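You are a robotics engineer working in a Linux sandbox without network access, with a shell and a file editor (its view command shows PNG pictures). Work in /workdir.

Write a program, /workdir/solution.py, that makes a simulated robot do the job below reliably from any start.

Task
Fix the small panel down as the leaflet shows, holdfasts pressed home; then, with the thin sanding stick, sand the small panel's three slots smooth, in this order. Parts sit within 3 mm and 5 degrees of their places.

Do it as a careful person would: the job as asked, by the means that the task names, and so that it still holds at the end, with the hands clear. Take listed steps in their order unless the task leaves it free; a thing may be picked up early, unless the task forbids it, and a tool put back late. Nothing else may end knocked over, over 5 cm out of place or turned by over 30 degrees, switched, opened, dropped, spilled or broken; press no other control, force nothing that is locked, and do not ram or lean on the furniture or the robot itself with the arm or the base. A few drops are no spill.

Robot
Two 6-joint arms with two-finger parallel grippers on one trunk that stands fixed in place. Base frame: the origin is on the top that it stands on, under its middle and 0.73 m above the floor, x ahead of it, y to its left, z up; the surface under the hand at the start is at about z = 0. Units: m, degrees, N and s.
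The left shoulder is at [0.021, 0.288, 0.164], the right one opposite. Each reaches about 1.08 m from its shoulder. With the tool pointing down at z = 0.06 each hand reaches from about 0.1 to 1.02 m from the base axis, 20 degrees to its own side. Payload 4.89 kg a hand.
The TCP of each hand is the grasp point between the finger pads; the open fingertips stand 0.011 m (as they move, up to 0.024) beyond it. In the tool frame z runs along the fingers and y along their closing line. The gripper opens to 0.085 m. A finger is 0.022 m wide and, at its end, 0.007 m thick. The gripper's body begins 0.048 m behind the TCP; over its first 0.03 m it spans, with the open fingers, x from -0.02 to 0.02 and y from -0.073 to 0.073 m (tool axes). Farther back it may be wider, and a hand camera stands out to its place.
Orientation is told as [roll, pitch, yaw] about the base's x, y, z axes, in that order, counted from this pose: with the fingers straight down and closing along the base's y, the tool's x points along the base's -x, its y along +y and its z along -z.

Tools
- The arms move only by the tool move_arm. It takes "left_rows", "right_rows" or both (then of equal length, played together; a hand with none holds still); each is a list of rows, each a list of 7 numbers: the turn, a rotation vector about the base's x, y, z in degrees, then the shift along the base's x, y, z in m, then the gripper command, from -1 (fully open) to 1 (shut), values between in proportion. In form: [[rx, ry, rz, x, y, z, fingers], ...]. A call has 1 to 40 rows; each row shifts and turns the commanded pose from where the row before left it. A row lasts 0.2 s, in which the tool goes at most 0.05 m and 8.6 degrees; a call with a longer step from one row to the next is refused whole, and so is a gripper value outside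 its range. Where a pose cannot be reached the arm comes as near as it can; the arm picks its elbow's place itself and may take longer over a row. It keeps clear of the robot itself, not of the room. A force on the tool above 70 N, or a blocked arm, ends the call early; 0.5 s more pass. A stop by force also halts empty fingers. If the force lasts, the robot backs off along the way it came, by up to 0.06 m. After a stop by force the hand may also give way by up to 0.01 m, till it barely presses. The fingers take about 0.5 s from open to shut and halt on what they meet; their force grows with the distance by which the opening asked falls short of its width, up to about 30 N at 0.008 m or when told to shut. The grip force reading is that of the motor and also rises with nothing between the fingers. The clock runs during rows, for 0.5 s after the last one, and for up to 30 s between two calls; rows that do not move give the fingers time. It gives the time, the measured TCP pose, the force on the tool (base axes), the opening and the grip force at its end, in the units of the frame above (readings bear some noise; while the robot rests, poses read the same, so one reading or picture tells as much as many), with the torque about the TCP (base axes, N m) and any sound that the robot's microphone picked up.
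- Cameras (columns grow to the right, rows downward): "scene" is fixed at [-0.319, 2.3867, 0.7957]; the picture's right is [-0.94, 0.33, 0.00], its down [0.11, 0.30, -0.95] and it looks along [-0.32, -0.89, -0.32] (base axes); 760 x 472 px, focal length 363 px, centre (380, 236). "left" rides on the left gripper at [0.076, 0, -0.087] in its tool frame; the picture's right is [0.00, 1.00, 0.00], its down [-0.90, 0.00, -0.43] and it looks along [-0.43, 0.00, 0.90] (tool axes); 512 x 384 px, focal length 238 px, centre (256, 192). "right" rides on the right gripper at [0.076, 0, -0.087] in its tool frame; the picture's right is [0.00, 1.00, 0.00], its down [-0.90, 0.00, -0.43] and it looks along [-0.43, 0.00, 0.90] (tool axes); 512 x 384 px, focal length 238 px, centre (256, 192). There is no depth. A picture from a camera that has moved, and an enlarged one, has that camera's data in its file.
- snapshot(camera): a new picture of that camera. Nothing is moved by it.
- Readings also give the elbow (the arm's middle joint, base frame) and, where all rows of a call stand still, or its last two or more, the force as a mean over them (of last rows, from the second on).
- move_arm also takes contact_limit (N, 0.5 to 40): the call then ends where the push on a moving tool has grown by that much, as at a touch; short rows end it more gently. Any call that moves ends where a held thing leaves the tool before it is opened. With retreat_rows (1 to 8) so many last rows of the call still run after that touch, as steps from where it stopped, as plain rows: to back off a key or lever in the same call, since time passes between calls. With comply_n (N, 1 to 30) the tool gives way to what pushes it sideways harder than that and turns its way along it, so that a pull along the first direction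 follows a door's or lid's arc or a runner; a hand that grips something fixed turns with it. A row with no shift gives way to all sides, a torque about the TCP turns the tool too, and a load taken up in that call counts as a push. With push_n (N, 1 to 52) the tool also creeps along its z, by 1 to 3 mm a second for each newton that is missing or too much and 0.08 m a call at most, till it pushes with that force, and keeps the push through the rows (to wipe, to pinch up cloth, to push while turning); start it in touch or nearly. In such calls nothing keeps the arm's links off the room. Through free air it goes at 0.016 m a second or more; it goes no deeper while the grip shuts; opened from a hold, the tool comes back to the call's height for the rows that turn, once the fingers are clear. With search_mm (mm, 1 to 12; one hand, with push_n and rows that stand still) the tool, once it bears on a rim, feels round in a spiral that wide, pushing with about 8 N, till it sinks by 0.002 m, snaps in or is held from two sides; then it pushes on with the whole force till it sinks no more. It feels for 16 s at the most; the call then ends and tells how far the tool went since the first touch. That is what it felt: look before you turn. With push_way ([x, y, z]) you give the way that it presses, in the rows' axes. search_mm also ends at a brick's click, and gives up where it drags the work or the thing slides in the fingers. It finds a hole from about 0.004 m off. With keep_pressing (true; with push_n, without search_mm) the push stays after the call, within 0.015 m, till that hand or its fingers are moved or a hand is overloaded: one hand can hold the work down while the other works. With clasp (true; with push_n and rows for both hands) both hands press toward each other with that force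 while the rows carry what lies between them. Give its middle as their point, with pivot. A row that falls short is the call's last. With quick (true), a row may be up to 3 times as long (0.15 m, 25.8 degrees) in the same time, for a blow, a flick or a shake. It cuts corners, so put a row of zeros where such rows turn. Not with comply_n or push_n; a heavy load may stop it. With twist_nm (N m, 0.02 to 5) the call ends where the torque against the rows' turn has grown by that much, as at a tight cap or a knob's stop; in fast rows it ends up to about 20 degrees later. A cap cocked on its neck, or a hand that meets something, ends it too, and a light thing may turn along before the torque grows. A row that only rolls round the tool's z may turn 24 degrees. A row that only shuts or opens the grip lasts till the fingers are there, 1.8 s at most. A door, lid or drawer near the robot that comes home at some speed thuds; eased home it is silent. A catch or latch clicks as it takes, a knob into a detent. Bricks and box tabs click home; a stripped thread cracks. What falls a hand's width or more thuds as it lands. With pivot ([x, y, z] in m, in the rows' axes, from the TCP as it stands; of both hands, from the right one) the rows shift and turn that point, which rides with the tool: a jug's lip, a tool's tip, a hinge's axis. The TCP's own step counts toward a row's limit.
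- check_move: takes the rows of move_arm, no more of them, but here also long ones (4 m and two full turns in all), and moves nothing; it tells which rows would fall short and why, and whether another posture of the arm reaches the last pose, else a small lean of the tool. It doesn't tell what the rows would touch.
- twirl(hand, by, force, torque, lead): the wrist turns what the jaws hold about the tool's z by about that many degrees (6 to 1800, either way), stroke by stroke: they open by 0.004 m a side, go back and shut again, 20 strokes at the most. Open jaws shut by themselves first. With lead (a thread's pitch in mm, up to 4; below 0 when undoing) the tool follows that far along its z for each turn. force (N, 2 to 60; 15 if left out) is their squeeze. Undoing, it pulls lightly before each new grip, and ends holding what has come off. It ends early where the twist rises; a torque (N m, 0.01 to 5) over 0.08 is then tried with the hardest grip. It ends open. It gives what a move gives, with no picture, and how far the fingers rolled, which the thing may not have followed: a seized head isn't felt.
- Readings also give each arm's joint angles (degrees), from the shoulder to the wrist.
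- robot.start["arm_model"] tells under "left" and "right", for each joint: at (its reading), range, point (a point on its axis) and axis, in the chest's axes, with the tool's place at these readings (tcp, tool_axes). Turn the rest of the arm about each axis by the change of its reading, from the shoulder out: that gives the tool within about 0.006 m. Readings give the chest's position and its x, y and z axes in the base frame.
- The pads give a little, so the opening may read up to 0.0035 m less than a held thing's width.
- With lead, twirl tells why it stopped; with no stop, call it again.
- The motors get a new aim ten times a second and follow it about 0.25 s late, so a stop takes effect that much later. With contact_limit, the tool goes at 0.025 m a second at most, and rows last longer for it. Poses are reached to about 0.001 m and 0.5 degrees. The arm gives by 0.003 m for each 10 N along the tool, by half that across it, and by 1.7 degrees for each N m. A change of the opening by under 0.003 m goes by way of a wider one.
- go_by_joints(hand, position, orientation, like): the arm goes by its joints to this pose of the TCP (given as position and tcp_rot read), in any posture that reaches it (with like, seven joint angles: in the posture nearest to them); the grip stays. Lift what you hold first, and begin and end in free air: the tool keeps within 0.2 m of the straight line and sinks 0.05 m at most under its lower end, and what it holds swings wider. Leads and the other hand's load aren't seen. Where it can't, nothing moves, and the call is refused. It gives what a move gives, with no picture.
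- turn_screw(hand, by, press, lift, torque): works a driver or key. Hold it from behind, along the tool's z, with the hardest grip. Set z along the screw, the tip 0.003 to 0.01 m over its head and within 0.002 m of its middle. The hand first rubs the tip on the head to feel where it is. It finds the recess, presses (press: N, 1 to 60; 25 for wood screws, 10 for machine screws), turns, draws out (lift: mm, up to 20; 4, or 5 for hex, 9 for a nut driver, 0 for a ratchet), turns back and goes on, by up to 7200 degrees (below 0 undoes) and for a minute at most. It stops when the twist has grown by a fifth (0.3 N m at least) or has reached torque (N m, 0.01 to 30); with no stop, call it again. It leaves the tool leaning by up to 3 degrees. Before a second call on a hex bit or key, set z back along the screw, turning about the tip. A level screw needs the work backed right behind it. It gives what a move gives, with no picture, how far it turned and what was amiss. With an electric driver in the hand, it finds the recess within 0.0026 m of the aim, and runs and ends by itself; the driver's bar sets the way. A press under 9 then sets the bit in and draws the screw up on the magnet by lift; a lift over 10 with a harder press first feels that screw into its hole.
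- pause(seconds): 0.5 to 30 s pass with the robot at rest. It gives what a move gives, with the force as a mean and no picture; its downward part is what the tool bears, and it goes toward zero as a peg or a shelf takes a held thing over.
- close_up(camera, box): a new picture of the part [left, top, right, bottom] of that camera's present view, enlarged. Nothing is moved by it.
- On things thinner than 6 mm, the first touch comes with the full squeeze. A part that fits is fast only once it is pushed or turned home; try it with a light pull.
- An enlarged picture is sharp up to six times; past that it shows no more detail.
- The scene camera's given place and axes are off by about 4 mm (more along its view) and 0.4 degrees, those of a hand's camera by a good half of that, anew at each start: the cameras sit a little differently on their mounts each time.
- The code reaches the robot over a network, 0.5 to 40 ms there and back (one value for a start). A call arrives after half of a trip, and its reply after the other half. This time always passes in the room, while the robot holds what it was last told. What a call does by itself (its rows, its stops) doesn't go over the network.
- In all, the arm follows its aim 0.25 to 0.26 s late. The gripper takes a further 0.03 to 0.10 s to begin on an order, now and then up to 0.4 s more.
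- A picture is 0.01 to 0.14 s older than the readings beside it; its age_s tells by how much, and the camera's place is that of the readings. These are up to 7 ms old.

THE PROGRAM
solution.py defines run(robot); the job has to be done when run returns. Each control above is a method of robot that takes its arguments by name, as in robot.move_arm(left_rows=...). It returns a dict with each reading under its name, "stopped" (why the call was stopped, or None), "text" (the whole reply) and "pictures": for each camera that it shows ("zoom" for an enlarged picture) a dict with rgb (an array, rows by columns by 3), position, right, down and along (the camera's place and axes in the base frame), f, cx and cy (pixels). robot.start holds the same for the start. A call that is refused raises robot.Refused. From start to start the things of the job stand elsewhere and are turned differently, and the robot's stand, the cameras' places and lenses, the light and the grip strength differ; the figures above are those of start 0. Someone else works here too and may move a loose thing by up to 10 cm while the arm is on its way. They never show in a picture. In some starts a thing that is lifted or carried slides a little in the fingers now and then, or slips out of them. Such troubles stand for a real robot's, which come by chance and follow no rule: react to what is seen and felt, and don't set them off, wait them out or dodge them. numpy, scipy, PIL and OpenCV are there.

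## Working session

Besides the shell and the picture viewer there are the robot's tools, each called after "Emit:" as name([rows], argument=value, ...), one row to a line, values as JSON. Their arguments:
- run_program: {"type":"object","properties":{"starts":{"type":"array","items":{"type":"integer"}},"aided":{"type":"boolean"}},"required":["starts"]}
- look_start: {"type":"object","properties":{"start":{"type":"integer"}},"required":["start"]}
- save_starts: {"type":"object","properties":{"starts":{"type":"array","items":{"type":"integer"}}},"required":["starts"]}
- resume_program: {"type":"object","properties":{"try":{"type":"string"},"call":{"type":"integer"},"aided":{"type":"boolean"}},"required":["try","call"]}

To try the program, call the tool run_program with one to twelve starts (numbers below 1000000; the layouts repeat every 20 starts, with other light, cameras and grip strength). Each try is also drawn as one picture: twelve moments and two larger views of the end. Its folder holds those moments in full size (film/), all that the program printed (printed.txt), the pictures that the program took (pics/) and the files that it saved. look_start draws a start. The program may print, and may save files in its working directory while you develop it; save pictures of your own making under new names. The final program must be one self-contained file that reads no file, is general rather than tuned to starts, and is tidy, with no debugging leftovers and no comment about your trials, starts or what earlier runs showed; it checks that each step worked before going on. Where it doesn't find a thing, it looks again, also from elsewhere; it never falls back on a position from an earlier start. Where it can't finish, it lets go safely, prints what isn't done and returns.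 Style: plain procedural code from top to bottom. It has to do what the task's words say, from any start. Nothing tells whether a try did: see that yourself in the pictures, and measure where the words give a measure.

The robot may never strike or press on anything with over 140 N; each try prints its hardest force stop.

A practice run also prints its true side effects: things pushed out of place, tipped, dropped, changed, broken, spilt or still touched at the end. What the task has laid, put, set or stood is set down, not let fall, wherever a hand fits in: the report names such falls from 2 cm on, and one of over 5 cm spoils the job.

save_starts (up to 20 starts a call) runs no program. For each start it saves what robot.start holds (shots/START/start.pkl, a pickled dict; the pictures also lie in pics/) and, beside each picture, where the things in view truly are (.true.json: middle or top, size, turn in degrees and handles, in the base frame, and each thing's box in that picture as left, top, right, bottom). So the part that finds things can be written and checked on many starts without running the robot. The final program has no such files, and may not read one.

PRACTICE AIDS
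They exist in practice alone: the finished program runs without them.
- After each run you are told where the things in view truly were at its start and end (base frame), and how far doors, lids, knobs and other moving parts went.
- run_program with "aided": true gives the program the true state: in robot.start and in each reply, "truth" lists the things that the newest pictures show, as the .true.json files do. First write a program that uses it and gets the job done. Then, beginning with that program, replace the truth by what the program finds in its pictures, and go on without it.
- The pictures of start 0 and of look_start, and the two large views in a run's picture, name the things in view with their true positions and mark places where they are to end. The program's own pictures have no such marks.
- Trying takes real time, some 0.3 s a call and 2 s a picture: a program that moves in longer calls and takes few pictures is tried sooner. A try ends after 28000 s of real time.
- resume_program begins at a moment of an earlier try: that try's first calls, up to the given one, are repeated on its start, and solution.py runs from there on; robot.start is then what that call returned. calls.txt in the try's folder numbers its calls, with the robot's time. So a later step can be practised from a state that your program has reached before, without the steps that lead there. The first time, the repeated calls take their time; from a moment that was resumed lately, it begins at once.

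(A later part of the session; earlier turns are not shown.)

```bash
cd /workdir && cat src/5_handling.py
```

```text
# ---------------------------------------------------------------- choosing a grip

HOVER = 0.09
LIFT = {"block": 0.026, "panel": 0.026, "holdfast": 0.035, "stick": 0.055}
WIDTH = {"block": 0.056, "panel": 0.044, "holdfast": 0.013, "stick": 0.015}
# Holdfasts and the stick are used hanging from the fingers, held by the head.
HEAD_GRASP = {"holdfast": shift(-0.004, 0, 0.12) @ DOWN, "stick": shift(z=0.158) @ DOWN}
HEAD_OPENING = 0.036
# By a block's top face: its width for the fingers, and the tilt at which it is set down so as to tip nearer to upright.
BLOCK_WIDTH = {0: 0.056, 90: 0.05, 180: 0.056, 270: 0.064}
TURNING_UP = {0: 0, 90: -35, 180: 125, 270: 35}


def can_pass(kind, grasp):
    """Whether a hand with this grasp leaves the other room to take the thing by its head."""
    hands = [gripper_balls(0.03), gripper_balls(HEAD_OPENING)]
    for balls, pose in zip(hands, (grasp, HEAD_GRASP[kind])):
        balls[:, :3] = apply(pose, balls[:, :3])
    return min(gap(a[a[:, 3] > 0.01], b) for a, b in (hands, hands[::-1])) > 0.006 and gap(*hands) > 0.002


def fits_round(kind, grasp, opening):
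    """Whether the open gripper gets to a grasp without touching the thing itself."""
    balls = gripper_balls(opening)
    return all((depth_outside(kind, apply(grasp @ shift(z=z), balls[:, :3])) - balls[:, 3]).min() > 0.002
               for z in (0.004, -0.006, -0.016, -0.03))


def side_grasps(kind, pose, hand, corner):
    """Ways to hold a thin thing across its length, with the fingertips just past its axis.
    As a last resort the fingertips, less open than it is wide, only press on it from above."""
    across = unit(np.cross(pose[2, :3], [0, 0, 1]))
    level = np.eye(4)
    level[:3, :3] = np.column_stack([[0, 0, 1], across, np.cross([0, 0, 1], across)])
    offsets = (0, -0.006, 0.005, -0.014, -0.03, -0.045, -0.06) + ((0.015,) if kind == "holdfast" else (-0.09, 0.03, 0.055, 0.08))
    for off, spare, lean in itertools.product(offsets, (0.021, 0.011, -0.004), (0, 10, -10, 25, -25, 50, -50)):
        tip = shift(z=BALANCE[kind] + off) @ level @ turn(x=lean) @ shift(z=corner + (0.009 if spare < 0 else -0.003))
        awkward = min(abs(off) * 200, 5.5) + (spare < 0.02) + 11 * (spare < 0) + np.sqrt(abs(lean)) * 0.8
        if spare > 0 or abs(lean) < 30:
            yield tip @ hand @ shift(z=-fingertip(WIDTH[kind])), WIDTH[kind] + spare, awkward


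def grasps(name):
    """Ways to hold a thing: tool pose in its frame, opening beforehand, and how awkward each is."""
    kind, pose = kind_of(name), S["things"][name]
    for flip, tilt in itertools.product((0, 180), (0, 15, -15, 30, -30, 45, -45, 58, -58)):
        hand = turn(z=flip) @ turn(y=tilt) @ DOWN
        corner = 0.011 * np.sin(np.radians(abs(tilt)))
        if kind == "block":
            face = top_face(pose)
            top = shift(z=BLOCK_WIDTH[face] / 2) @ turn(x=face) @ shift(z=0.025) if face % 180 else shift(z=0.025) @ turn(x=face) @ shift(z=0.022)
            for x, spare in itertools.product((0, 0.02, -0.02) + (0.04, -0.04) * (face != 270), (0.018, 0.008)):
                yield top @ shift(x) @ hand, BLOCK_WIDTH[face] + spare, abs(tilt) / 30 + abs(x) * 30 + (spare < 0.01)
        if kind == "panel" and abs(tilt) <= 30:
            for y in (-0.033, 0.033):
                yield shift(0, y, 0.003 + corner) @ hand @ shift(z=-fingertip(WIDTH[kind])), 0.054, abs(tilt) / 15
        if kind in HEAD_GRASP and upright(pose, 60) and abs(tilt) <= 15 and (kind == "stick" or flip == 0):
            yield HEAD_GRASP[kind] @ inverse(DOWN) @ hand, HEAD_OPENING, abs(tilt) / 5
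        if kind in HEAD_GRASP and not upright(pose, 10):
            for grasp, opening, awkward in side_grasps(kind, pose, hand, corner):
                yield grasp, opening, awkward + abs(tilt) / 15


def from_the_side(kind, grasp):
    return kind in HEAD_GRASP and abs(grasp[2, 2]) < 0.9


def off_balance(kind, grasp):
    """Whether a grasp is only good for sliding a holdfast, since it would swing down if lifted."""
    return kind == "holdfast" and from_the_side(kind, grasp) and apply(grasp, (0, 0, 0.024))[2] < BALANCE[kind] - 0.024


def hover_over(pose):
    return pose @ shift(z=-HOVER)


def lifted(name, pose):
    """The first lift of a thing. It is slight for a block on the bare bench, which may lie under the robot's shoulder."""
    return shift(z=0.01 if kind_of(name) == "block" and pose[2, 3] < 0.005 else LIFT[kind_of(name)])


def room_to_work(hand, name, pose, grasp, opening):
    """The room that an arm has to grip a thing of this pose, to get there and to lift it, with the other arm parked."""
    other = np.vstack(arm_balls(OTHER[hand], parking(OTHER[hand]), OPEN)[:2])
    room, there = np.inf, pose @ grasp
    for tool, load in ((there, None), (there @ shift(z=-HOVER / 3), None), (hover_over(there), None),
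                       (lifted(name, pose) @ there, (name, inverse(grasp)))):
        if room > 0:
            room = min(room, clearance(hand, tool, opening, S["things"] if load else [name], load, other))
    return room


def failures_near(tool):
    """How often gripping or letting go has gone wrong at about this tool pose."""
    return sum(np.less(apart(tool, failed), (0.015, 12)).all() for failed in S["failed poses"])


def best_grasp(names, targets=(None,)):
    """The roomiest way to take one of the things so that the hand can also bring it to one of the targets:
    its score, and name, hand, grasp, opening and target (None if there is no way)."""
    best, best_score = None, -1.0
    options = [(awkward, name, grasp, opening) for name in names for grasp, opening, awkward in grasps(name)]
    for awkward, name, grasp, opening in sorted(options, key=lambda option: option[0]):
        if 0.02 - 0.004 * awkward < best_score:
            break
        kind, pose = kind_of(name), S["things"][name] @ grasp
        if from_the_side(kind, grasp):
            if pose[2, 2] > 0.1 or opening > WIDTH[kind] and not fits_round(kind, grasp, opening):
                continue
            awkward += 2 * (not can_pass(kind, grasp))
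        awkward += 3 * failures_near(pose)
        for hand in HANDS if 0.02 - 0.004 * awkward > best_score else ():
            room_here = room_to_work(hand, name, S["things"][name], grasp, opening)
            for target in () if room_here < 0.003 else (None,) if from_the_side(kind, grasp) else targets:
                room = room_here if target is None else min(room_here, room_to_work(hand, name, target, grasp, opening))
                reach = np.linalg.norm(pose[:3, 3] - S["shoulder"][hand])
                strain = abs(wrist_roll(hand, pose)) / 1e5 + reach / 400 + max(reach - 0.68, 0) / 16
                score = min(room, 0.02) - 0.004 * awkward - strain
                if room > 0.003 and score > best_score:
                    best, best_score = (name, hand, grasp, opening, target), score
    log("grasp", best and (best[0], best[1], (S["things"][best[0]] @ best[2])[:3, 2], best[2][:3, 3], best[3]), round(best_score, 4))
    return best_score, best


# ---------------------------------------------------------------- taking and setting down

IN_HAND = (0.5, 6, 0.5, 0.008, 0.0005, 0.005)
BY_THE_SIDE = (5, 6, 0.7, 0.008, 0.0007, 0.004)
BY_THE_HEAD = (0.7, 6, 5, 0.005, 0.0005, 0.005)


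def picture_of(hand, name):
    return look(hand, corners(name, S["things"][name], 0.02))


def check_place(name, pictures):
    """Measures a thing anew near where it was seen before."""
    known = S["things"][name]
    pose, share = refit(name, known, pictures)
    if name == "stick":  # its four sides look nearly alike
        pose = min((pose @ turn(z=angle) for angle in range(0, 360, 90)), key=lambda turned: apart(turned, known)[1])
    log("check", name, round(share, 2), difference(known, pose))
    if share < 0.8 * SOUGHT[kind_of(name)][1]:
        raise Trouble(f"the {kind_of(name)} is not where it was")
    S["things"][name] = pose
    return pose


def has_slipped(hand):
    return grip_width(hand) < 0.65 * WIDTH[kind_of(S["load"][hand][0])]


def check_grip(hand):
    if has_slipped(hand):
        raise Trouble(f"the {kind_of(S['load'][hand][0])} has slipped out of the fingers")


def hold(hand, name, pose):
    """Notes that a hand holds a thing of this pose. The pads set a thin thing's axis midway between them,
    and the stick's flat sides along them."""
    held = inverse(tool_pose(hand)) @ pose
    if kind_of(name) in HEAD_GRASP:
        along = unit(held[:3, 2] * [1, 0, 1])
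        sides = [s * way for s in (-1, 1) for way in (np.array([0, 1, 0]), np.cross([0, 1, 0], along))]
        across = max(sides, key=held[:3, 0].dot) if name == "stick" else unit(np.cross(held[:3, 1], along))
        held[:3] = np.column_stack([across, np.cross(along, across), along, held[:3, 3] * [1, 0, 1]])
    S["load"][hand] = name, held
    S["things"].pop(name, None)
    S["fast"].discard(name)


def squeeze(hand, name, pose):
    """Shuts the fingers on a thing that has this pose, and checks that they hold it."""
    width = BLOCK_WIDTH[top_face(pose)] if kind_of(name) == "block" else WIDTH[kind_of(name)]
    if not -0.005 < set_opening(hand, 0.0) - width < 0.0045:
        raise Trouble(f"the fingers did not get hold of the {kind_of(name)}")
    hold(hand, name, pose)


def measure_load(hand, give=IN_HAND):
    """Measures how a thing sits in the fingers: with the hand's own camera, a thin one with both cameras."""
    check_grip(hand)
    name, pose = S["load"][hand][0], load_pose(hand)
    pictures, pivot = [look(hand)], tool_pose(hand) @ shift(z=0.015)
    if kind_of(name) in HEAD_GRASP:
        pictures.append(look(OTHER[hand], corners(name, pose, 0.015)))
    fitted, share = fit(name, pose, pictures, give, pivot=pivot)
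    for swing in (10, -10, 20, -20) if share < 0.65 else ():
        other = fit(name, pivot @ turn(y=swing) @ inverse(pivot) @ pose, pictures, give, pivot=pivot)
        fitted, share = other if other[1] > share + 0.1 else (fitted, share)
    log("in hand", name, round(share, 2), difference(pose, fitted))
    if share < 0.35:
        raise Trouble(f"the {kind_of(name)} does not sit in the fingers as it should")
    hold(hand, name, fitted)


def grip(name, hand, grasp, opening):
    """Goes over a thing, measures it from close by and grips it. Tells whether there was still room for that."""
    kind = kind_of(name)
    park(OTHER[hand])
    S["opening"][hand] = OPEN
    hover = hover_over(S["things"][name] @ grasp)
    pictures = []
    if kind in HEAD_GRASP:
        lookout = max((shift(z=0.05) @ hover @ shift(y=side) for side in (-0.06, 0.06)), key=lambda pose: clearance(hand, pose, OPEN))
        travel(hand, lookout)
        pictures.append(picture_of(hand, name))
    travel(hand, hover)
    goal = check_place(name, pictures + [picture_of(hand, name)]) @ grasp
    if room_to_work(hand, name, S["things"][name], grasp, opening) < 0:
        return False
    set_opening(hand, opening)
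    settle(hand, hover_over(goal))
    deeper = 0.0065 * from_the_side(kind, grasp)  # a thin thing is gripped as deep as the fingers can go
    if guarded(hand, goal @ shift(z=deeper), 4.0) > max(deeper + 0.001, 0.0035):
        raise Trouble(f"the fingers touched something on their way to the {kind}")
    settle(hand, tool_pose(hand) @ shift(z=-0.0012) if S["now"]["stopped"] else goal @ shift(z=deeper))
    share = fit(name, S["things"][name], [look(hand)], (1, 1, 3, 0.004, 0.004, 0.001), 0.004)[1]
    log("before closing", round(share, 2))
    if share < 0.45:
        raise Trouble(f"the {kind} is not between the fingers")
    (squeeze if opening > WIDTH[kind] else hold)(hand, name, S["things"][name])
    S["stick taken"] |= kind == "stick"
    return True


def on_the_bench(x, y):
    return 0.12 < x < 0.6 and abs(y - S["things"]["board"][1, 3]) < 0.52


def in_easy_reach(x, y):
    """Whether a place is far enough from trunk and shoulders to be reached from above."""
    return x > 0.19 and np.hypot(x - 0.06, abs(y) - 0.42) > 0.29


def first_free(hand, ways):
    """The first of these ways, each a list of tool poses, that leaves hand and load no less room than they have."""
    start, other = shift(z=0.0015) @ tool_pose(hand), robot_balls(OTHER[hand])

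    def room(tool):
        return clearance(hand, tool, grip_width(hand), load=S["load"][hand], other=other)

    least = min(room(start) - 0.002, 0.006)
    for stops in ways:
        if all(room(tool) > least for a, b in zip([start] + stops, stops) for tool in line(a, b, 0.006)):
            log("way", difference(start, stops[0]))
            return stops
    release(hand, grip_width(hand) + 0.01)
    raise Trouble("there is no way out for the gripped thing")


def slide_clear(hand, pressing):
    """Slides a thing, gripped or only pressed on, to where there is more room round its middle, and lets go."""
    (name, held), start = S["load"][hand], shift(z=0.0015) @ tool_pose(hand)
    options = []
    for distance, bearing, angle in itertools.product((0.02, 0.04, 0.07, 0.1, 0.14), np.arange(12) * np.pi / 6, (0,) if pressing else (0, -25, 25)):
        goal = shift(*start[:3, 3] + [distance * np.cos(bearing), distance * np.sin(bearing), 0]) @ turn(z=angle) @ shift(*-start[:3, 3]) @ start
        middle = apply(goal @ held, (0, 0, BALANCE[kind_of(name)]))
        if on_the_bench(*middle[:2]) and in_easy_reach(*middle[:2]):
            headroom = room_around(chain(middle, middle + [0, 0, 0.25], np.linspace(0, 0.06, 6), 6), ())
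            options.append((min(headroom, 0.05) - distance / 6 - abs(angle) / 5000, [goal]))
    goal = first_free(hand, [way for _, way in sorted(options, key=lambda option: -option[0])])[0]
    if pressing:
        play(hand, [tool_pose(hand)] * 5 + line(tool_pose(hand), shift(z=-0.0015) @ goal, 0.005), push_n=5, push_way=[0, 0, -1])
    else:
        guarded(hand, goal, 5.0)
        guarded(hand, shift(z=-tool_pose(hand)[2, 3]) @ tool_pose(hand), 4.0, 0.003)
    release(hand, grip_width(hand) + 0.012 * (not pressing))


def draw_out(hand):
    """Draws a thin thing out from under or between others, as far as is needed to lift it."""
    start, along = shift(z=0.0015) @ tool_pose(hand), load_pose(hand)[:3, 2]
    ways = [along, -along] + [np.array([np.cos(bearing), np.sin(bearing), 0.04]) for bearing in np.arange(12) * np.pi / 6]
    outs = [start] + [shift(*distance * way) @ start for distance in (0.02, 0.045, 0.075, 0.11) for way in ways]
    out = first_free(hand, [[out, shift(z=0.09) @ out] for out in outs])[0]
    if out is not start:
        guarded(hand, out, 8.0)


def take(names, targets=(None,)):
    """Lifts one of these things, in a grip that serves for one of the targets. Gives hand, opening and target."""
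    for _ in range(4):
        choice = best_grasp(names, targets)[1]
        if not choice:
            break
        name, hand, grasp, opening, target = choice
        kind = kind_of(name)
        S["failed poses"].append(S["things"][name] @ grasp)  # until it has worked
        if not grip(name, hand, grasp, opening):
            continue
        if opening < WIDTH[kind] or off_balance(kind, grasp):
            slide_clear(hand, opening < WIDTH[kind])
            continue
        if kind in HEAD_GRASP:
            draw_out(hand)
        straight(hand, lifted(name, load_pose(hand)) @ tool_pose(hand))
        check_grip(hand)
        S["failed poses"].pop()
        if kind not in HEAD_GRASP:
            measure_load(hand)
        return hand, opening, target
    raise Trouble(f"there is no way to grip the {kind_of(names[0])}")


def release(hand, opening):
    """Opens the fingers and draws the hand back along them."""
    if S["load"][hand]:
        S["things"][S["load"][hand][0]] = load_pose(hand)
    S["load"][hand] = None
    set_opening(hand, opening)
    straight(hand, hover_over(tool_pose(hand)))


def carry(hand, pose):
    travel(hand, pose @ inverse(S["load"][hand][1]))


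def line_up(hand, pose):
    settle(hand, pose @ inverse(S["load"][hand][1]))


def height_over(hand, target):
    return load_pose(hand)[2, 3] - target[2, 3]


def lower(hand, target, height, limit=10.0):
    """Lets the load down onto its seat from some height above. Tells how far above it the load stays."""
    line_up(hand, shift(z=height) @ target)
    guarded(hand, shift(z=-height - 0.009) @ tool_pose(hand), limit)
    check_grip(hand)
    log("lowered", difference(target, load_pose(hand)))
    return height_over(hand, target)


def let_into_hole(hand, target, height):
    """Lets a hanging load down into its hole from some height above its seat, and tells whether it went in.
    If its tip meets the rim, the hand feels for the hole at places further and further round about."""
    if lower(hand, target, height, 4.0) < 0.01:
        return True
    rim = height_over(hand, target)
    for k in range(1, 32):
        straight(hand, shift(z=rim + 0.004 - height_over(hand, target)) @ tool_pose(hand))
        radius, angle = 0.0006 * np.sqrt(k), GOLDEN_ANGLE * k
        line_up(hand, shift(radius * np.cos(angle), radius * np.sin(angle), rim + 0.003) @ target)
        guarded(hand, shift(z=-0.008) @ tool_pose(hand), 4.0, 0.001)
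        check_grip(hand)
        log("probed", k, difference(target, load_pose(hand))[1])
        if height_over(hand, target) < rim - 0.003:
            guarded(hand, shift(z=-height_over(hand, target) - 0.009) @ tool_pose(hand), 8.0, 0.003)
            log("lowered", difference(target, load_pose(hand)))
            break
    return height_over(hand, target) < 0.01


def free_spot(hand):
    """The nearest pose at which the hand can lay its load on bare bench, with room all round. None if there is none."""
    name, held = S["load"][hand]
    kind, pose = kind_of(name), load_pose(hand)
    if kind == "panel":
        rests = [np.eye(4)]
    elif kind == "block":
        rests = [turn(x=TURNING_UP[top_face(DOWN @ held)])]
    elif by_the_head(hand):
        rests = [turn(y=70) @ turn(z=angle) for angle in (0, 180)]
    else:
        rests = [turn(x=90) @ turn(z=angle) for angle in range(0, 360, 180 if kind == "holdfast" else 90)]
        rests = [min(rests, key=lambda rest: (rest @ inverse(held))[2, 2])]
    opening = grip_width(hand) + 0.016
    points = np.vstack([SKIN[kind], apply(inverse(held) @ shift(z=0.006), gripper_balls(opening)[:, :3])])
    rests = [shift(z=-apply(rest, points)[:, 2].min()) @ rest for rest in rests]
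    options = []
    for x, y, angle, rest in itertools.product(np.arange(0.16, 0.51, 0.04), np.arange(-0.48, 0.49, 0.04), range(0, 360, 30), rests):
        spot = shift(x, y) @ turn(z=angle) @ rest
        middle, wrist = apply(spot, SKIN[kind].mean(0)), apply(spot @ inverse(held), (0, 0, -WRIST - HOVER))
        if on_the_bench(*middle[:2]) and wrist[0] > 0.05:
            options.append((apart(pose, spot) @ np.array([1, 0.001]), in_easy_reach(*middle[:2]), spot))
    options.sort(key=lambda option: option[0])
    for wanted, easy in ((0.06, True), (0.035, True), (0.015, True), (0.015, False)):
        for spot in (option[2] for option in options if option[1] == easy):
            shadow = balls_at(apply(spot, SKIN[kind]) * [1, 1, 0] + [0, 0, 0.01])
            if (all(room_around(shadow[::step], ()) > wanted for step in (11, 1)) and not failures_near(spot @ inverse(held))
                    and room_to_work(hand, name, shift(z=0.008) @ spot, inverse(held), opening) > wanted / 4):
                return spot
    return None


def lay_down(hand):
    """Sets the load down on bare bench, if possible where it is in reach of the hands later too, and lets go of it."""
    spot = as_if(S["things"] | parts_to_be(), free_spot, hand)
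    spot = free_spot(hand) if spot is None else spot
    if spot is None:
        raise Trouble(f"there is no room to lay the {kind_of(S['load'][hand][0])} down")
    S["laid down"].add(S["load"][hand][0])
    log("lay down", spot[:3, 3])
    park(OTHER[hand])
    S["failed poses"].append(spot @ inverse(S["load"][hand][1]))  # until it has worked
    height = LIFT[kind_of(S["load"][hand][0])] + 0.008
    carry(hand, shift(z=height) @ spot)
    guarded(hand, shift(z=-height - 0.01) @ tool_pose(hand))
    check_grip(hand)
    release(hand, grip_width(hand) + 0.016)
    S["failed poses"].pop()


# ---------------------------------------------------------------- from hand to hand

def by_the_head(hand):
    return S["load"][hand][1][2, 2] < -0.9


def meeting_place(giver):
    """A pose for the load at which the other hand can take it by its head: near, low and over bare bench."""
    kind, grasp, taker = kind_of(S["load"][giver][0]), inverse(S["load"][giver][1]), OTHER[giver]
    options = []
    for x, y, z, lean, spin in itertools.product((0.28, 0.35, 0.42), np.arange(-0.3, 0.31, 0.1), (0.15, 0.2, 0.26),
                                                 (0, 25, 50), range(0, 360, 30)):
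        pose = shift(x, y, z) @ turn(x=-lean * SIDE[taker]) @ turn(z=spin) @ shift(z=-BALANCE[kind])
        giving = pose @ grasp
        if giving[1, 2] * SIDE[giver] < -0.3 and giving[2, 2] < 0.05:
            rolls = wrist_roll(giver, giving), wrist_roll(taker, pose @ HEAD_GRASP[kind]), wrist_roll(giver, tool_pose(giver))
            bare = min(room_around(np.array([[x, y, 0.02, 0]]), ()), 0.07)
            effort = (abs(rolls[0] - rolls[2]) + abs(rolls[1])) / 3000 + abs(giving[0, 2]) / 20 + abs(lean - 25) / 1000
            options.append((z + effort + apart(giving, tool_pose(giver))[0] / 10 - 2 * bare, pose))
    for _, pose in sorted(options, key=lambda option: option[0]):
        ways = {giver: (pose @ grasp, WIDTH[kind]), taker: (pose @ HEAD_GRASP[kind], HEAD_OPENING)}
        balls = {hand: np.vstack(arm_balls(hand, *ways[hand])[:2]) for hand in HANDS}
        if all(clearance(hand, hover_over(ways[hand][0]), OPEN, other=balls[OTHER[hand]]) > 0.02
               and clearance(hand, *ways[hand], other=balls[OTHER[hand]][len(gripper_balls(OPEN)):]) > 0.015
               and clearance(hand, *ways[hand], load=S["load"][hand], other=MAST) > 0.03 for hand in HANDS):
            log("meeting", pose[:3, 3], pose[:3, 2], pose[:3, 0])
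            return pose
    raise Trouble(f"there is no place to pass the {kind} from hand to hand")


def hand_over(giver):
    """Passes the load to the other hand, which takes it by its head. Gives that hand."""
    taker, name = OTHER[giver], S["load"][giver][0]
    kind = kind_of(name)
    carry(giver, meeting_place(giver))
    travel(taker, hover_over(load_pose(giver) @ HEAD_GRASP[kind]))
    measure_load(giver, BY_THE_SIDE)
    goal = load_pose(giver) @ HEAD_GRASP[kind]
    set_opening(taker, HEAD_OPENING)
    settle(taker, hover_over(goal))
    if guarded(taker, goal, 4.0) > 0.004:
        straight(taker, hover_over(goal))
        raise Trouble(f"the fingers touched something on their way to the {kind}'s head")
    settle(taker, goal)
    squeeze(taker, name, load_pose(giver))
    S["load"][giver] = None
    release(giver, 0.05)
    set_opening(giver, OPEN)
    measure_load(taker, BY_THE_HEAD)
    park(giver)
    return taker


def take_by_the_head(names, targets=(None,)):
    """Takes up one of these holdfasts, or the stick, so that it hangs from the fingers. Gives the hand."""
    for _ in range(3):
        hand = take(names, targets)[0]
        name, held = S["load"][hand]
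        if by_the_head(hand):
            return hand
        if can_pass(kind_of(name), inverse(held)):
            return hand_over(hand)
        lay_down(hand)
    raise Trouble(f"the {kind_of(names[0])} cannot be passed from hand to hand")


def watch_load(hand):
    """Brings the other hand's camera to the side of a hanging load."""
    watch(OTHER[hand], S["load"][hand][0], apply(load_pose(hand), [[0, 0, 0], [0, 0, 0.08]]), side_views(OTHER[hand]))
```

```bash
cd /workdir && cat src/6_job.py
```

```text
# ---------------------------------------------------------------- fixing the panel down

def move_aside(names):
    """Puts one of these things on a roomy part of the bench."""
    lay_down(take(names)[0])


def turn_up(names):
    """Turns one of these toppled blocks by a quarter, and looks how it has come to lie."""
    move_aside(names)
    survey()


def in_the_way(name, kind):
    """Whether a thing lies where a part of this kind has to come down."""
    points = apply(S["things"][name], SKIN[kind_of(name)])
    return over_board(name) and any(depth_outside(kind, apply(inverse(seat), points) * [1, 1, 0]).min() < 0.012
                                    for seat in free_seats(kind))


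def hemmed_in(name, least):
    """Whether a holdfast that can be gripped now will be much harder to grip once the panel lies on its blocks."""
    staying = {other: pose for other, pose in S["things"].items() if other in (name, "stick") or kind_of(other) not in WIDTH}
    later = as_if(staying | parts_to_be(), best_grasp, [name])[0]
    return name not in S["laid down"] and later < 0.004 and best_grasp([name])[0] > max(later + 0.004, least)


def set_part(kind):
    """Puts a block on its pins, or the panel on the blocks."""
    names = [name for name in loose(kind) if over_board(name)] or loose(kind)
    if sum(over_board(name) for name in names) > 1 or not best_grasp(names, free_seats(kind))[1]:
        return move_aside(names)
    hand, opening, target = take(names, free_seats(kind))
    name = S["load"][hand][0]
    carry(hand, shift(z=0.045) @ target)
    for _ in range(3):
        measure_load(hand)
        if lower(hand, target, 0.028) < 0.017:
            play(hand, [tool_pose(hand)], rest=6, push_n=15, push_way=[0, 0, -1])
        log("pushed", difference(target, load_pose(hand)))
        if height_over(hand, target) < 0.005:
            break
        straight(hand, shift(z=0.04 - height_over(hand, target)) @ tool_pose(hand))
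    else:
        raise Trouble(f"the {kind} does not go down onto its seat")
    release(hand, opening)
    S["things"][name] = target
    set_opening(hand, OPEN)
    check_place(name, [picture_of(hand, name)])
    if not in_place(name):
        raise Trouble(f"the {kind} does not sit in its place")


def stand_in_hole(hand, target):
    """Lets a holdfast that hangs over its hole down till its pad lies on the panel, and lets go."""
    name = S["load"][hand][0]
    for _ in range(3):
        straight(hand, shift(z=0.035 - height_over(hand, target)) @ tool_pose(hand))
        measure_load(hand, BY_THE_HEAD)
        line_up(hand, shift(z=0.03) @ target)
        measure_load(hand, BY_THE_HEAD)
        if let_into_hole(hand, target, 0.028):
            release(hand, HEAD_OPENING)
            S["things"][name] = target
            return
    raise Trouble("the holdfast does not go into its hole")


def press_home(hand, pose):
    """Presses on a holdfast's head with the shut fingertips."""
    top = shift(*apply(pose, (0, 0, SHANK_LENGTH + fingertip(0)))) @ turn(z=heading(pose)) @ DOWN
    set_opening(hand, 0.0)
    settle(hand, shift(z=0.012) @ top)
    if abs(guarded(hand, shift(z=-0.008) @ top, 4.0) - 0.008) > 0.005:
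        raise Trouble("the fingertips did not meet the holdfast's head")
    play(hand, [tool_pose(hand)], rest=9, push_n=30)
    straight(hand, shift(z=0.015) @ tool_pose(hand))


def holds_fast(hand, name):
    """Tries a holdfast with a light pull. If it comes up, it stays in the hand."""
    pose = S["things"][name]
    set_opening(hand, HEAD_OPENING)
    if guarded(hand, pose @ HEAD_GRASP["holdfast"]) > 0.004:
        raise Trouble("the fingers touched something on their way to the holdfast's head")
    squeeze(hand, name, pose)
    if guarded(hand, shift(z=0.007) @ tool_pose(hand), 6.0) < 0.004:
        return False
    release(hand, HEAD_OPENING)
    S["things"][name] = pose
    return True


def fasten(name, hand=None):
    """Presses home a holdfast that stands in its hole. One that stands askew is first set right."""
    seat = min(seats("holdfast"), key=lambda pose: apart(pose, S["things"][name])[0])
    if not hand:
        hand = max(HANDS, key=lambda either: SIDE[either] * (inverse(work_frame()) @ seat)[1, 3])
        park(OTHER[hand])
        travel(hand, hover_over(seat @ HEAD_GRASP["holdfast"]))
        watch(OTHER[hand], name, apply(seat, [[0, 0, 0.03], [0, 0, 0.11]]), side_views(OTHER[hand]))
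    for _ in range(3):
        pose = check_place(name, [picture_of(either, name) for either in HANDS])
        square = in_place(name) and apart(pose, seat)[1] < 2.5
        if square:
            press_home(hand, pose)
        if holds_fast(hand, name):
            break
        stand_in_hole(hand, seat)
    else:
        raise Trouble("the holdfast does not hold fast")
    if not square:
        press_home(hand, pose)
        release(hand, HEAD_OPENING)
    check_place(name, [picture_of(either, name) for either in HANDS])
    log("seated", difference(seat, S["things"][name]))
    if not in_place(name):
        raise Trouble("the holdfast does not sit in its place")
    S["fast"].add(name)


def set_holdfast():
    """Takes a holdfast up, stands it in its hole with the pad on the panel, and presses it home."""
    hand = take_by_the_head([name for name in loose("holdfast") if over_board(name)] or loose("holdfast"))
    name = S["load"][hand][0]
    target = max(free_seats("holdfast"), key=lambda pose: SIDE[hand] * pose[1, 3])
    carry(hand, shift(z=0.085) @ target)
    straight(hand, shift(z=-0.05) @ tool_pose(hand))
    watch_load(hand)
    stand_in_hole(hand, target)
    fasten(name, hand)


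# ---------------------------------------------------------------- sanding

RUB = 4.0  # push on a wall, N
STROKE = (-0.041, -0.007)  # lowest and highest place of the stick's tip, from the panel's underside
WANDER = 0.036  # how far the stick goes towards each end of a slot
MOST_INSPECTIONS = 3


def panel_frame():
    """The panel's pose, turned so that its axes run like the board's."""
    pose = S["things"]["panel"]
    return pose if pose[:3, 0] @ work_frame()[:3, 0] > 0 else pose @ turn(z=180)


def rub_wall(hand, slot, side):
    """Rubs a wall with strokes along the stick, wandering from end to end and dwelling at the ends."""
    panel = panel_frame()
    push = {"push_n": RUB, "push_way": [*map(float, side * panel[:3, 1])]}
    for passes, way in enumerate((1, -1, 1)):
        here = apply(inverse(panel) @ load_pose(hand), (0, 0, 0.04)) - (0, 0, 0.04)
        across = here[1] if passes else slot + side * (SLOT_HALF_WIDTH - PAPER_RADIUS)
        heights = np.resize([STROKE[0], np.mean(STROKE), STROKE[1], np.mean(STROKE)], 40)
        places = [(-way * WANDER * np.cos(angle), across, z) for angle, z in zip(np.linspace(0, np.pi, 40), heights)]
        poses = [shift(*panel[:3, :3] @ (place - here)) @ tool_pose(hand) for place in places]
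        if not passes:
            straight(hand, poses[0])
            play(hand, [tool_pose(hand)], rest=5, **push)
            poses = [shift(*difference(poses[0], tool_pose(hand))[1]) @ pose for pose in poses]
        stopped = play(hand, poses, **push)["stopped"]
        check_grip(hand)
        beyond = side * (apply(inverse(panel) @ load_pose(hand), (0, 0, 0.04))[1] - slot)
        log("rubbed", slot, side, round(beyond, 4), S["now"][hand + "_wrist_torque"])
        if stopped or not 0 < beyond < 0.014:
            raise Trouble(f"the stick did not run along the wall: {stopped or 'it was not felt where it should be'}")


def put_stick_back(hand):
    """Stands the stick in its hole in the tool stand."""
    park(OTHER[hand])
    homes = [stick_home(S["things"]["stand"]) @ turn(z=angle) for angle in (0, 180, 90, 270)]
    rooms = [min(room_to_work(hand, "stick", home, inverse(S["load"][hand][1]), HEAD_OPENING), 0.02) for home in homes]
    spin = inverse(homes[0]) @ homes[np.argmax(rooms)]
    carry(hand, shift(z=0.075) @ homes[0] @ spin)
    watch_load(hand)
    for _ in range(3):
        home = stick_home(check_place("stand", [picture_of(either, "stand") for either in HANDS])) @ spin
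        measure_load(hand, BY_THE_HEAD)
        line_up(hand, shift(z=0.048) @ home)
        measure_load(hand, BY_THE_HEAD)
        if let_into_hole(hand, home, 0.048):
            break
        straight(hand, shift(z=0.075 - height_over(hand, home)) @ tool_pose(hand))
    else:
        raise Trouble("the stick does not go into its stand")
    release(hand, HEAD_OPENING)
    S["things"]["stick"] = home
    check_place("stick", [picture_of(either, "stick") for either in HANDS])


def stick_at_home():
    stick, stand = (S["things"].get(name) for name in ("stick", "stand"))
    return stick is not None and stand is not None and apart(stick, stick_home(stand))[0] < 0.006 and upright(stick, 6)


def sand():
    """Takes the stick, sands the walls that are rough, and puts the stick back."""
    ways = [panel_frame() @ shift(z=PANEL_HEIGHT + 0.018) @ turn(z=angle) for angle in (0, 180)]
    hand = take_by_the_head(["stick"], ways)
    grasp = inverse(S["load"][hand][1])
    way = max(ways, key=lambda pose: min(room_to_work(hand, "stick", pose, grasp, 0.015), 0.03) - abs(wrist_roll(hand, pose @ grasp)) / 1e5)
    watching = False
    for slot in sorted({slot for slot, _ in S["rough"]}, key=lambda slot: SIDE[hand] * slot):
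        above = shift(*(slot * panel_frame()[:3, 1])) @ way
        inside = shift(z=STROKE[0] - PANEL_HEIGHT - 0.018) @ above
        if watching:
            straight(hand, above @ inverse(S["load"][hand][1]))
        else:
            carry(hand, above)
            watch_load(hand)
            watching = True
        measure_load(hand, BY_THE_HEAD)
        line_up(hand, above)
        if guarded(hand, inside @ inverse(S["load"][hand][1]), 4.0) > 0.004:
            raise Trouble("the stick did not go into the slot")
        for side in (-1, 1):
            if (slot, side) in S["rough"]:
                rub_wall(hand, slot, side)
                S["rough"].remove((slot, side))
        straight(hand, inside @ inverse(S["load"][hand][1]))
        straight(hand, above @ inverse(S["load"][hand][1]))
    put_stick_back(hand)


def fibres(picture, slot, side):
    """The share of a wall that raised fibres cover. They show as small light specks."""
    xs, zs = np.meshgrid(np.arange(-0.045, 0.045, 0.00025), np.arange(0, PANEL_HEIGHT, 0.00025))
    wall = apply(panel_frame(), np.dstack([xs, np.full_like(xs, slot + side * SLOT_HALF_WIDTH), zs]))
    brightness = cv2.GaussianBlur(sample(picture["log"], project(picture, wall)).mean(2), (0, 0), 1)
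    specks = cv2.morphologyEx(brightness, cv2.MORPH_TOPHAT, np.ones((11, 11))) > 0.15
    return specks[(abs(xs) < 0.04) & (abs(zs - PANEL_HEIGHT / 2) < 0.0065)].mean()


def inspect():
    """Looks at all six walls from close by and notes those that are still rough."""
    rough = []
    for hand in HANDS:
        side = -SIDE[hand]
        park(OTHER[hand])
        walls = {slot: apply(panel_frame(), box((-0.05, 0.05), (slot + side * SLOT_HALF_WIDTH,), (0, PANEL_HEIGHT))) for slot in SLOTS}
        watch(hand, "panel", apply(panel_frame(), [[0, slot, PANEL_HEIGHT + 0.003] for slot in SLOTS]),
              [(distance, 90 * SIDE[hand] + yaw, 35) for distance in (0.3, 0.36, 0.44) for yaw in (0, -15, 15)])
        check_place("panel", [picture_of(hand, "panel")])
        shares = {slot: fibres(look(hand, walls[slot]), slot, side) for slot in SLOTS}
        log("fibres", side, shares)
        rough += [(slot, side) for slot in SLOTS if shares[slot] > 0.002]
    S["rough"], S["inspected"] = rough, not rough
    S["inspections"] += 1


# ---------------------------------------------------------------- the job

MOST_TROUBLES, MOST_REPEATS = 30, 7  # the job is given up after so many troubles, or so many alike in a row


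def next_step():
    """The step that is due, given where things are: function and arguments. None when the job is done."""
    fallen = [name for name in named("block") if top_face(S["things"][name])]
    if fallen:
        return turn_up, fallen
    for kind in ("block", "panel"):
        if loose(kind):
            others = [name for other in WIDTH if other != kind for name in (loose if other == "block" else named)(other)]
            first = ([name for name in others if in_the_way(name, kind)]
                     or [name for name in loose("holdfast") if hemmed_in(name, 0.004 if kind == "block" else -1)])
            return (move_aside, first) if first else (set_part, kind)
    for name in named("holdfast"):
        if in_place(name) and name not in S["fast"]:
            return fasten, name
    if loose("holdfast"):
        return (set_holdfast,)
    if S["inspections"] == MOST_INSPECTIONS:
        return None
    if S["rough"] or not stick_at_home():
        return (sand,)
    return None if S["inspected"] else (inspect,)


def free_hands():
    """Takes both hands up and away from what they are near, and sets down what they hold."""
    for hand in HANDS:
        if S["load"][hand] and has_slipped(hand):
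            S["load"][hand] = None
        if not S["load"][hand]:
            if tool_pose(hand)[2, 3] < 0.26:
                set_opening(hand, min(max(grip_width(hand) + 0.01, 0.025), OPEN))
                back = hover_over(tool_pose(hand))
                guarded(hand, back if within_reach(hand, [back]) else shift(z=HOVER) @ tool_pose(hand), 15.0)
            set_opening(hand, OPEN)
    for hand in HANDS:
        if S["load"][hand]:
            if clearance(hand, tool_pose(hand), grip_width(hand), load=S["load"][hand], other=MAST) < 0.01:
                guarded(hand, shift(z=0.07) @ tool_pose(hand), 15.0)
            lay_down(hand)


def work():
    """Does step after step until the job is done."""
    for _ in range(25):
        step = next_step()
        log("STEP", step and (step[0].__name__, step[1:]))
        if not step:
            return
        step[0](*step[1:])
    raise Trouble("the steps do not lead to the end")


def give_up():
    """Leaves both hands empty and clear, as far as they can get."""
    for hand in HANDS:
        with suppress(Trouble):
            free_hands()
        with suppress(Trouble):
            if S["load"][hand]:
                guarded(hand, shift(z=-tool_pose(hand)[2, 3]) @ tool_pose(hand))
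                release(hand, grip_width(hand) + 0.016)
            park(hand)


def not_done():
    """The parts of the job that are not done, in words."""
    parts = {"putting the blocks on their pins": sum(map(in_place, named("block"))) == 2,
             "laying the panel on the blocks": any(map(in_place, named("panel"))),
             "pressing both holdfasts home": len(S["fast"]) == 2,
             "sanding the slots smooth": S["inspected"],
             "putting the stick back": not S["stick taken"] or stick_at_home()}
    return [words for words, done in parts.items() if not done]


def run(robot):
    begin(robot)
    troubles = []
    while len(troubles) < MOST_TROUBLES and troubles[-MOST_REPEATS:] != (troubles[-1:] or [""]) * MOST_REPEATS:
        try:
            free_hands()
            survey()
            work()
            for hand in HANDS:
                park(hand)
            break
        except Trouble as why:
            print(f"Trying again, because {why}.")
            troubles.append(str(why))
            log("TROUBLE", why)
    else:
        give_up()
    if not_done():
        print("Not done: " + ", ".join(not_done()) + ".")
    else:
        print("The panel is fixed down, its slots are smooth and the stick is back in its stand.")
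```

```bash
cd /workdir && cat src/4_survey.py
```

```text
# ---------------------------------------------------------------- where things belong

def named(kind):
    return [name for name in S["things"] if kind_of(name) == kind]


def work_frame():
    """The pose of the panel when it lies on the blocks."""
    return S["things"]["board"] @ shift(WORK_X, 0, BLOCK_HEIGHT)


def seats(kind):
    """The poses in which a part belongs on the board."""
    if kind == "block":
        return [work_frame() @ turn(z=angle) @ shift(0, PINS[1][1], -BLOCK_HEIGHT) for angle in (0, 180)]
    if kind == "panel":
        return [work_frame() @ turn(z=angle) for angle in (0, 180)]
    return [S["things"]["board"] @ shift(x, y, BLOCK_HEIGHT + PANEL_HEIGHT - PAD_HEIGHT) for x, y in HOLES]


def parts_to_be():
    """All parts as they will sit on the board."""
    return {f"{kind} to be {k}": seat for kind in ("block", "panel", "holdfast") for k, seat in enumerate(seats(kind))}


def as_if(things, function, *arguments):
    """What a function would give if these were the things on the bench."""
    known, S["things"] = S["things"], things
    try:
        return function(*arguments)
    finally:
        S["things"] = known


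def in_place(name):
    kind = kind_of(name)
    if kind not in ("block", "panel", "holdfast"):
        return False
    middle = shift(*SKIN[kind].mean(0))
    return any(np.less(apart(S["things"][name] @ middle, seat @ middle), (0.003, 5)).all() for seat in seats(kind))


def loose(kind):
    return [name for name in named(kind) if not in_place(name)]


def free_seats(kind):
    filled = [S["things"][name] for name in named(kind) if in_place(name)]
    return [seat for seat in seats(kind) if all(apart(seat, pose)[0] > 0.02 for pose in filled)]


def over_board(name):
    """Whether any of a thing is on or over the board."""
    points = apply(inverse(S["things"]["board"]) @ S["things"][name], SKIN[kind_of(name)])
    return ((abs(points[:, :2]) < PARTS["board"][0].max(0)[:2] - 0.003).all(1) & (points[:, 2] > -0.005)).any()


# ---------------------------------------------------------------- looking about

def gaze(target, distance, yaw=0.0, slant=0.0):
    """The tool pose whose camera looks at a point from a distance, clear of the fingers."""
    return (shift(*target) @ turn(z=yaw) @ turn(y=slant) @ shift(z=distance)
            @ turn(y=11) @ DOWN @ shift(*-CAMERA_AT))


def parking(hand):
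    return gaze((0.34, 0.48 * SIDE[hand], 0), 0.5)


def park(hand):
    S["opening"][hand] = S["opening"][hand] if S["load"][hand] else OPEN
    if apart(tool_pose(hand), parking(hand))[0] > 0.02:
        travel(hand, parking(hand))


def view_from(hand, pose, points=None):
    park(OTHER[hand])
    travel(hand, pose)
    return look(hand, points)


# Places from above which the bench is searched: a first round, and a last for what no other has found.
FIRST_ROUND = [("left", 0.36, 0.42, 0), ("left", 0.24, 0.12, 0), ("left", 0.5, 0.08, 0), ("right", 0.45, -0.45, 0),
               ("right", 0.27, -0.33, 0), ("right", 0.19, -0.1, 0), ("right", 0.5, -0.17, 0)]
LAST_ROUND = [("right", 0.58, -0.33, 40), ("right", 0.36, -0.2, -40), ("right", 0.3, -0.55, -60), ("left", 0.17, 0.0, 0),
              ("left", 0.38, 0.2, 40), ("left", 0.55, 0.32, -40), ("left", 0.27, 0.5, 60)]


def rounds():
    """Batches of pictures: the bench from above, the board from its sides, then the bench from other places.
    With each comes the doubt that is due while there are more pictures to be had."""
    yield [view_from(hand, gaze((x, y, 0), 0.5, yaw)) for hand, x, y, yaw in FIRST_ROUND], 0.08
    if "board" in S["things"]:
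        yield [view_from(hand, gaze(work_frame()[:3, 3], 0.43, yaw, -22)) for hand in ("right", "left") for yaw in (-60, 60)], 0.05
    yield [view_from(hand, gaze((x, y, 0), 0.5, yaw)) for hand, x, y, yaw in LAST_ROUND], 0.0


def calibrate(pictures):
    """Measures the board and how both cameras sit on their mounts, from several sides."""
    board = S["things"]["board"]
    close = [view_from(hand, gaze(board[:3, 3], 0.38, yaw, slant), corners("board", board))
             for hand in ("right", "left") for yaw, slant in ((-70, -22), (0, 12), (70, -22))]
    for _ in range(2):
        board, share = fit("board", board, pictures + close, ON_BENCH, calibrate=True)
    log("board", board[:3, 3], heading(board), share, [difference(np.eye(4), S["mount"][h]) for h in HANDS])
    if share < SOUGHT["board"][1]:
        raise Trouble("the board could not be measured")
    S["things"]["board"], S["calibrated"] = board, True


def confirm(pictures):
    """Measures the loose things anew, and forgets those that the pictures no longer show.
    Blocks on their pins are left as they are while the panel may be covering them."""
    covered = "panel" not in S["things"] or over_board("panel")
    for name, known in list(S["things"].items()):
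        kind = kind_of(name)
        if kind == "leaflet":
            pose, share = refit(name, known, pictures)
            log("confirm", name, round(share, 2), round(agreement(name, known, pictures), 2), apart(pose, known))
            S["things"][name] = pose if share > agreement(name, known, pictures) else known
        elif kind in LOOSE_KINDS and name not in S["fast"] and not (kind == "block" and covered and in_place(name)):
            pose, share = refit(name, known, pictures)
            log("confirm", name, round(share, 2), apart(pose, known))
            if share < SOUGHT[kind][1] or kind == "block" and (share < 0.75 or not upright(known)):
                del S["things"][name]
                S["laid down"].discard(name)
            elif not in_place(name) or apart(pose, known)[0] > 0.004:
                S["things"][name] = pose


def survey():
    """Finds everything on the bench."""
    pictures = []
    for batch, doubt in rounds():
        pictures += batch
        if not find("board", pictures):
            continue
        find("leaflet", pictures)
        if not S["calibrated"]:
            calibrate(pictures)
            find("leaflet", pictures)
        confirm(pictures)
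        if all([find(kind, pictures, doubt) for kind in LOOSE_KINDS]):
            log("things", [(n, p[:3, 3].round(4), round(heading(p), 1), round(np.degrees(np.arccos(min(p[2, 2], 1))))) for n, p in S["things"].items()])
            return
    missing = [kind for kind in ("board",) + LOOSE_KINDS if len(named(kind)) < SOUGHT[kind][0]]
    covers = [name for kind in ("holdfast", "block", "panel") for name in loose(kind) if name not in S["laid down"]]
    if missing == ["holdfast"] and covers:  # it may lie under another part, most likely a tilted one
        move_aside([name for name in covers if kind_of(name) != "holdfast" and not upright(S["things"][name])] or covers)
    raise Trouble("not found: " + ", ".join(missing))


def begin(robot):
    start = robot.start
    S.update({"robot": robot, "now": start, "shoulder": {}, "lens": {}, "mount": {}, "opening": {}, "load": {},
              "things": {}, "calibrated": False, "failed poses": [], "laid down": set(), "fast": set(),
              "stick taken": False, "rough": list(itertools.product(SLOTS, (-1, 1))), "inspected": False, "inspections": 0})
    for hand in HANDS:
        raw = start["pictures"][hand]
        S["shoulder"][hand] = np.add(start["arm_model"][hand]["point"][0], start["chest position"])
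        S["lens"][hand] = {"f": raw["f"], "centre": np.array([raw["cx"], raw["cy"]]),
                           "on tool": inverse(tool_pose(hand)) @ camera_frame(hand, raw)}
        S["opening"][hand], S["load"][hand], S["mount"][hand] = OPEN, None, np.eye(4)
    for hand in HANDS:
        play(hand, line(tool_pose(hand), raised(tool_pose(hand), 0.36)))


def side_views(hand):
    return [(distance, 90 * SIDE[hand] + yaw, slant) for yaw in (0, -15, 15, -35, 35, -60, 60)
            for slant in (55, 45, 35) for distance in (0.3, 0.38)]


def watch(hand, name, points, views):
    """Takes a hand to the first of the views (distance, yaw, slant) from which it sees these points of a thing freely."""
    for view in views:
        pose = gaze(np.mean(points, axis=0), *view)
        if not hidden(name, points, apply(pose, CAMERA_AT)).any() and clearance(hand, pose, OPEN) > 0.03:
            log("watch", hand, view)
            return travel(hand, pose)
    raise Trouble(f"the {hand} hand finds no place to look from")
```

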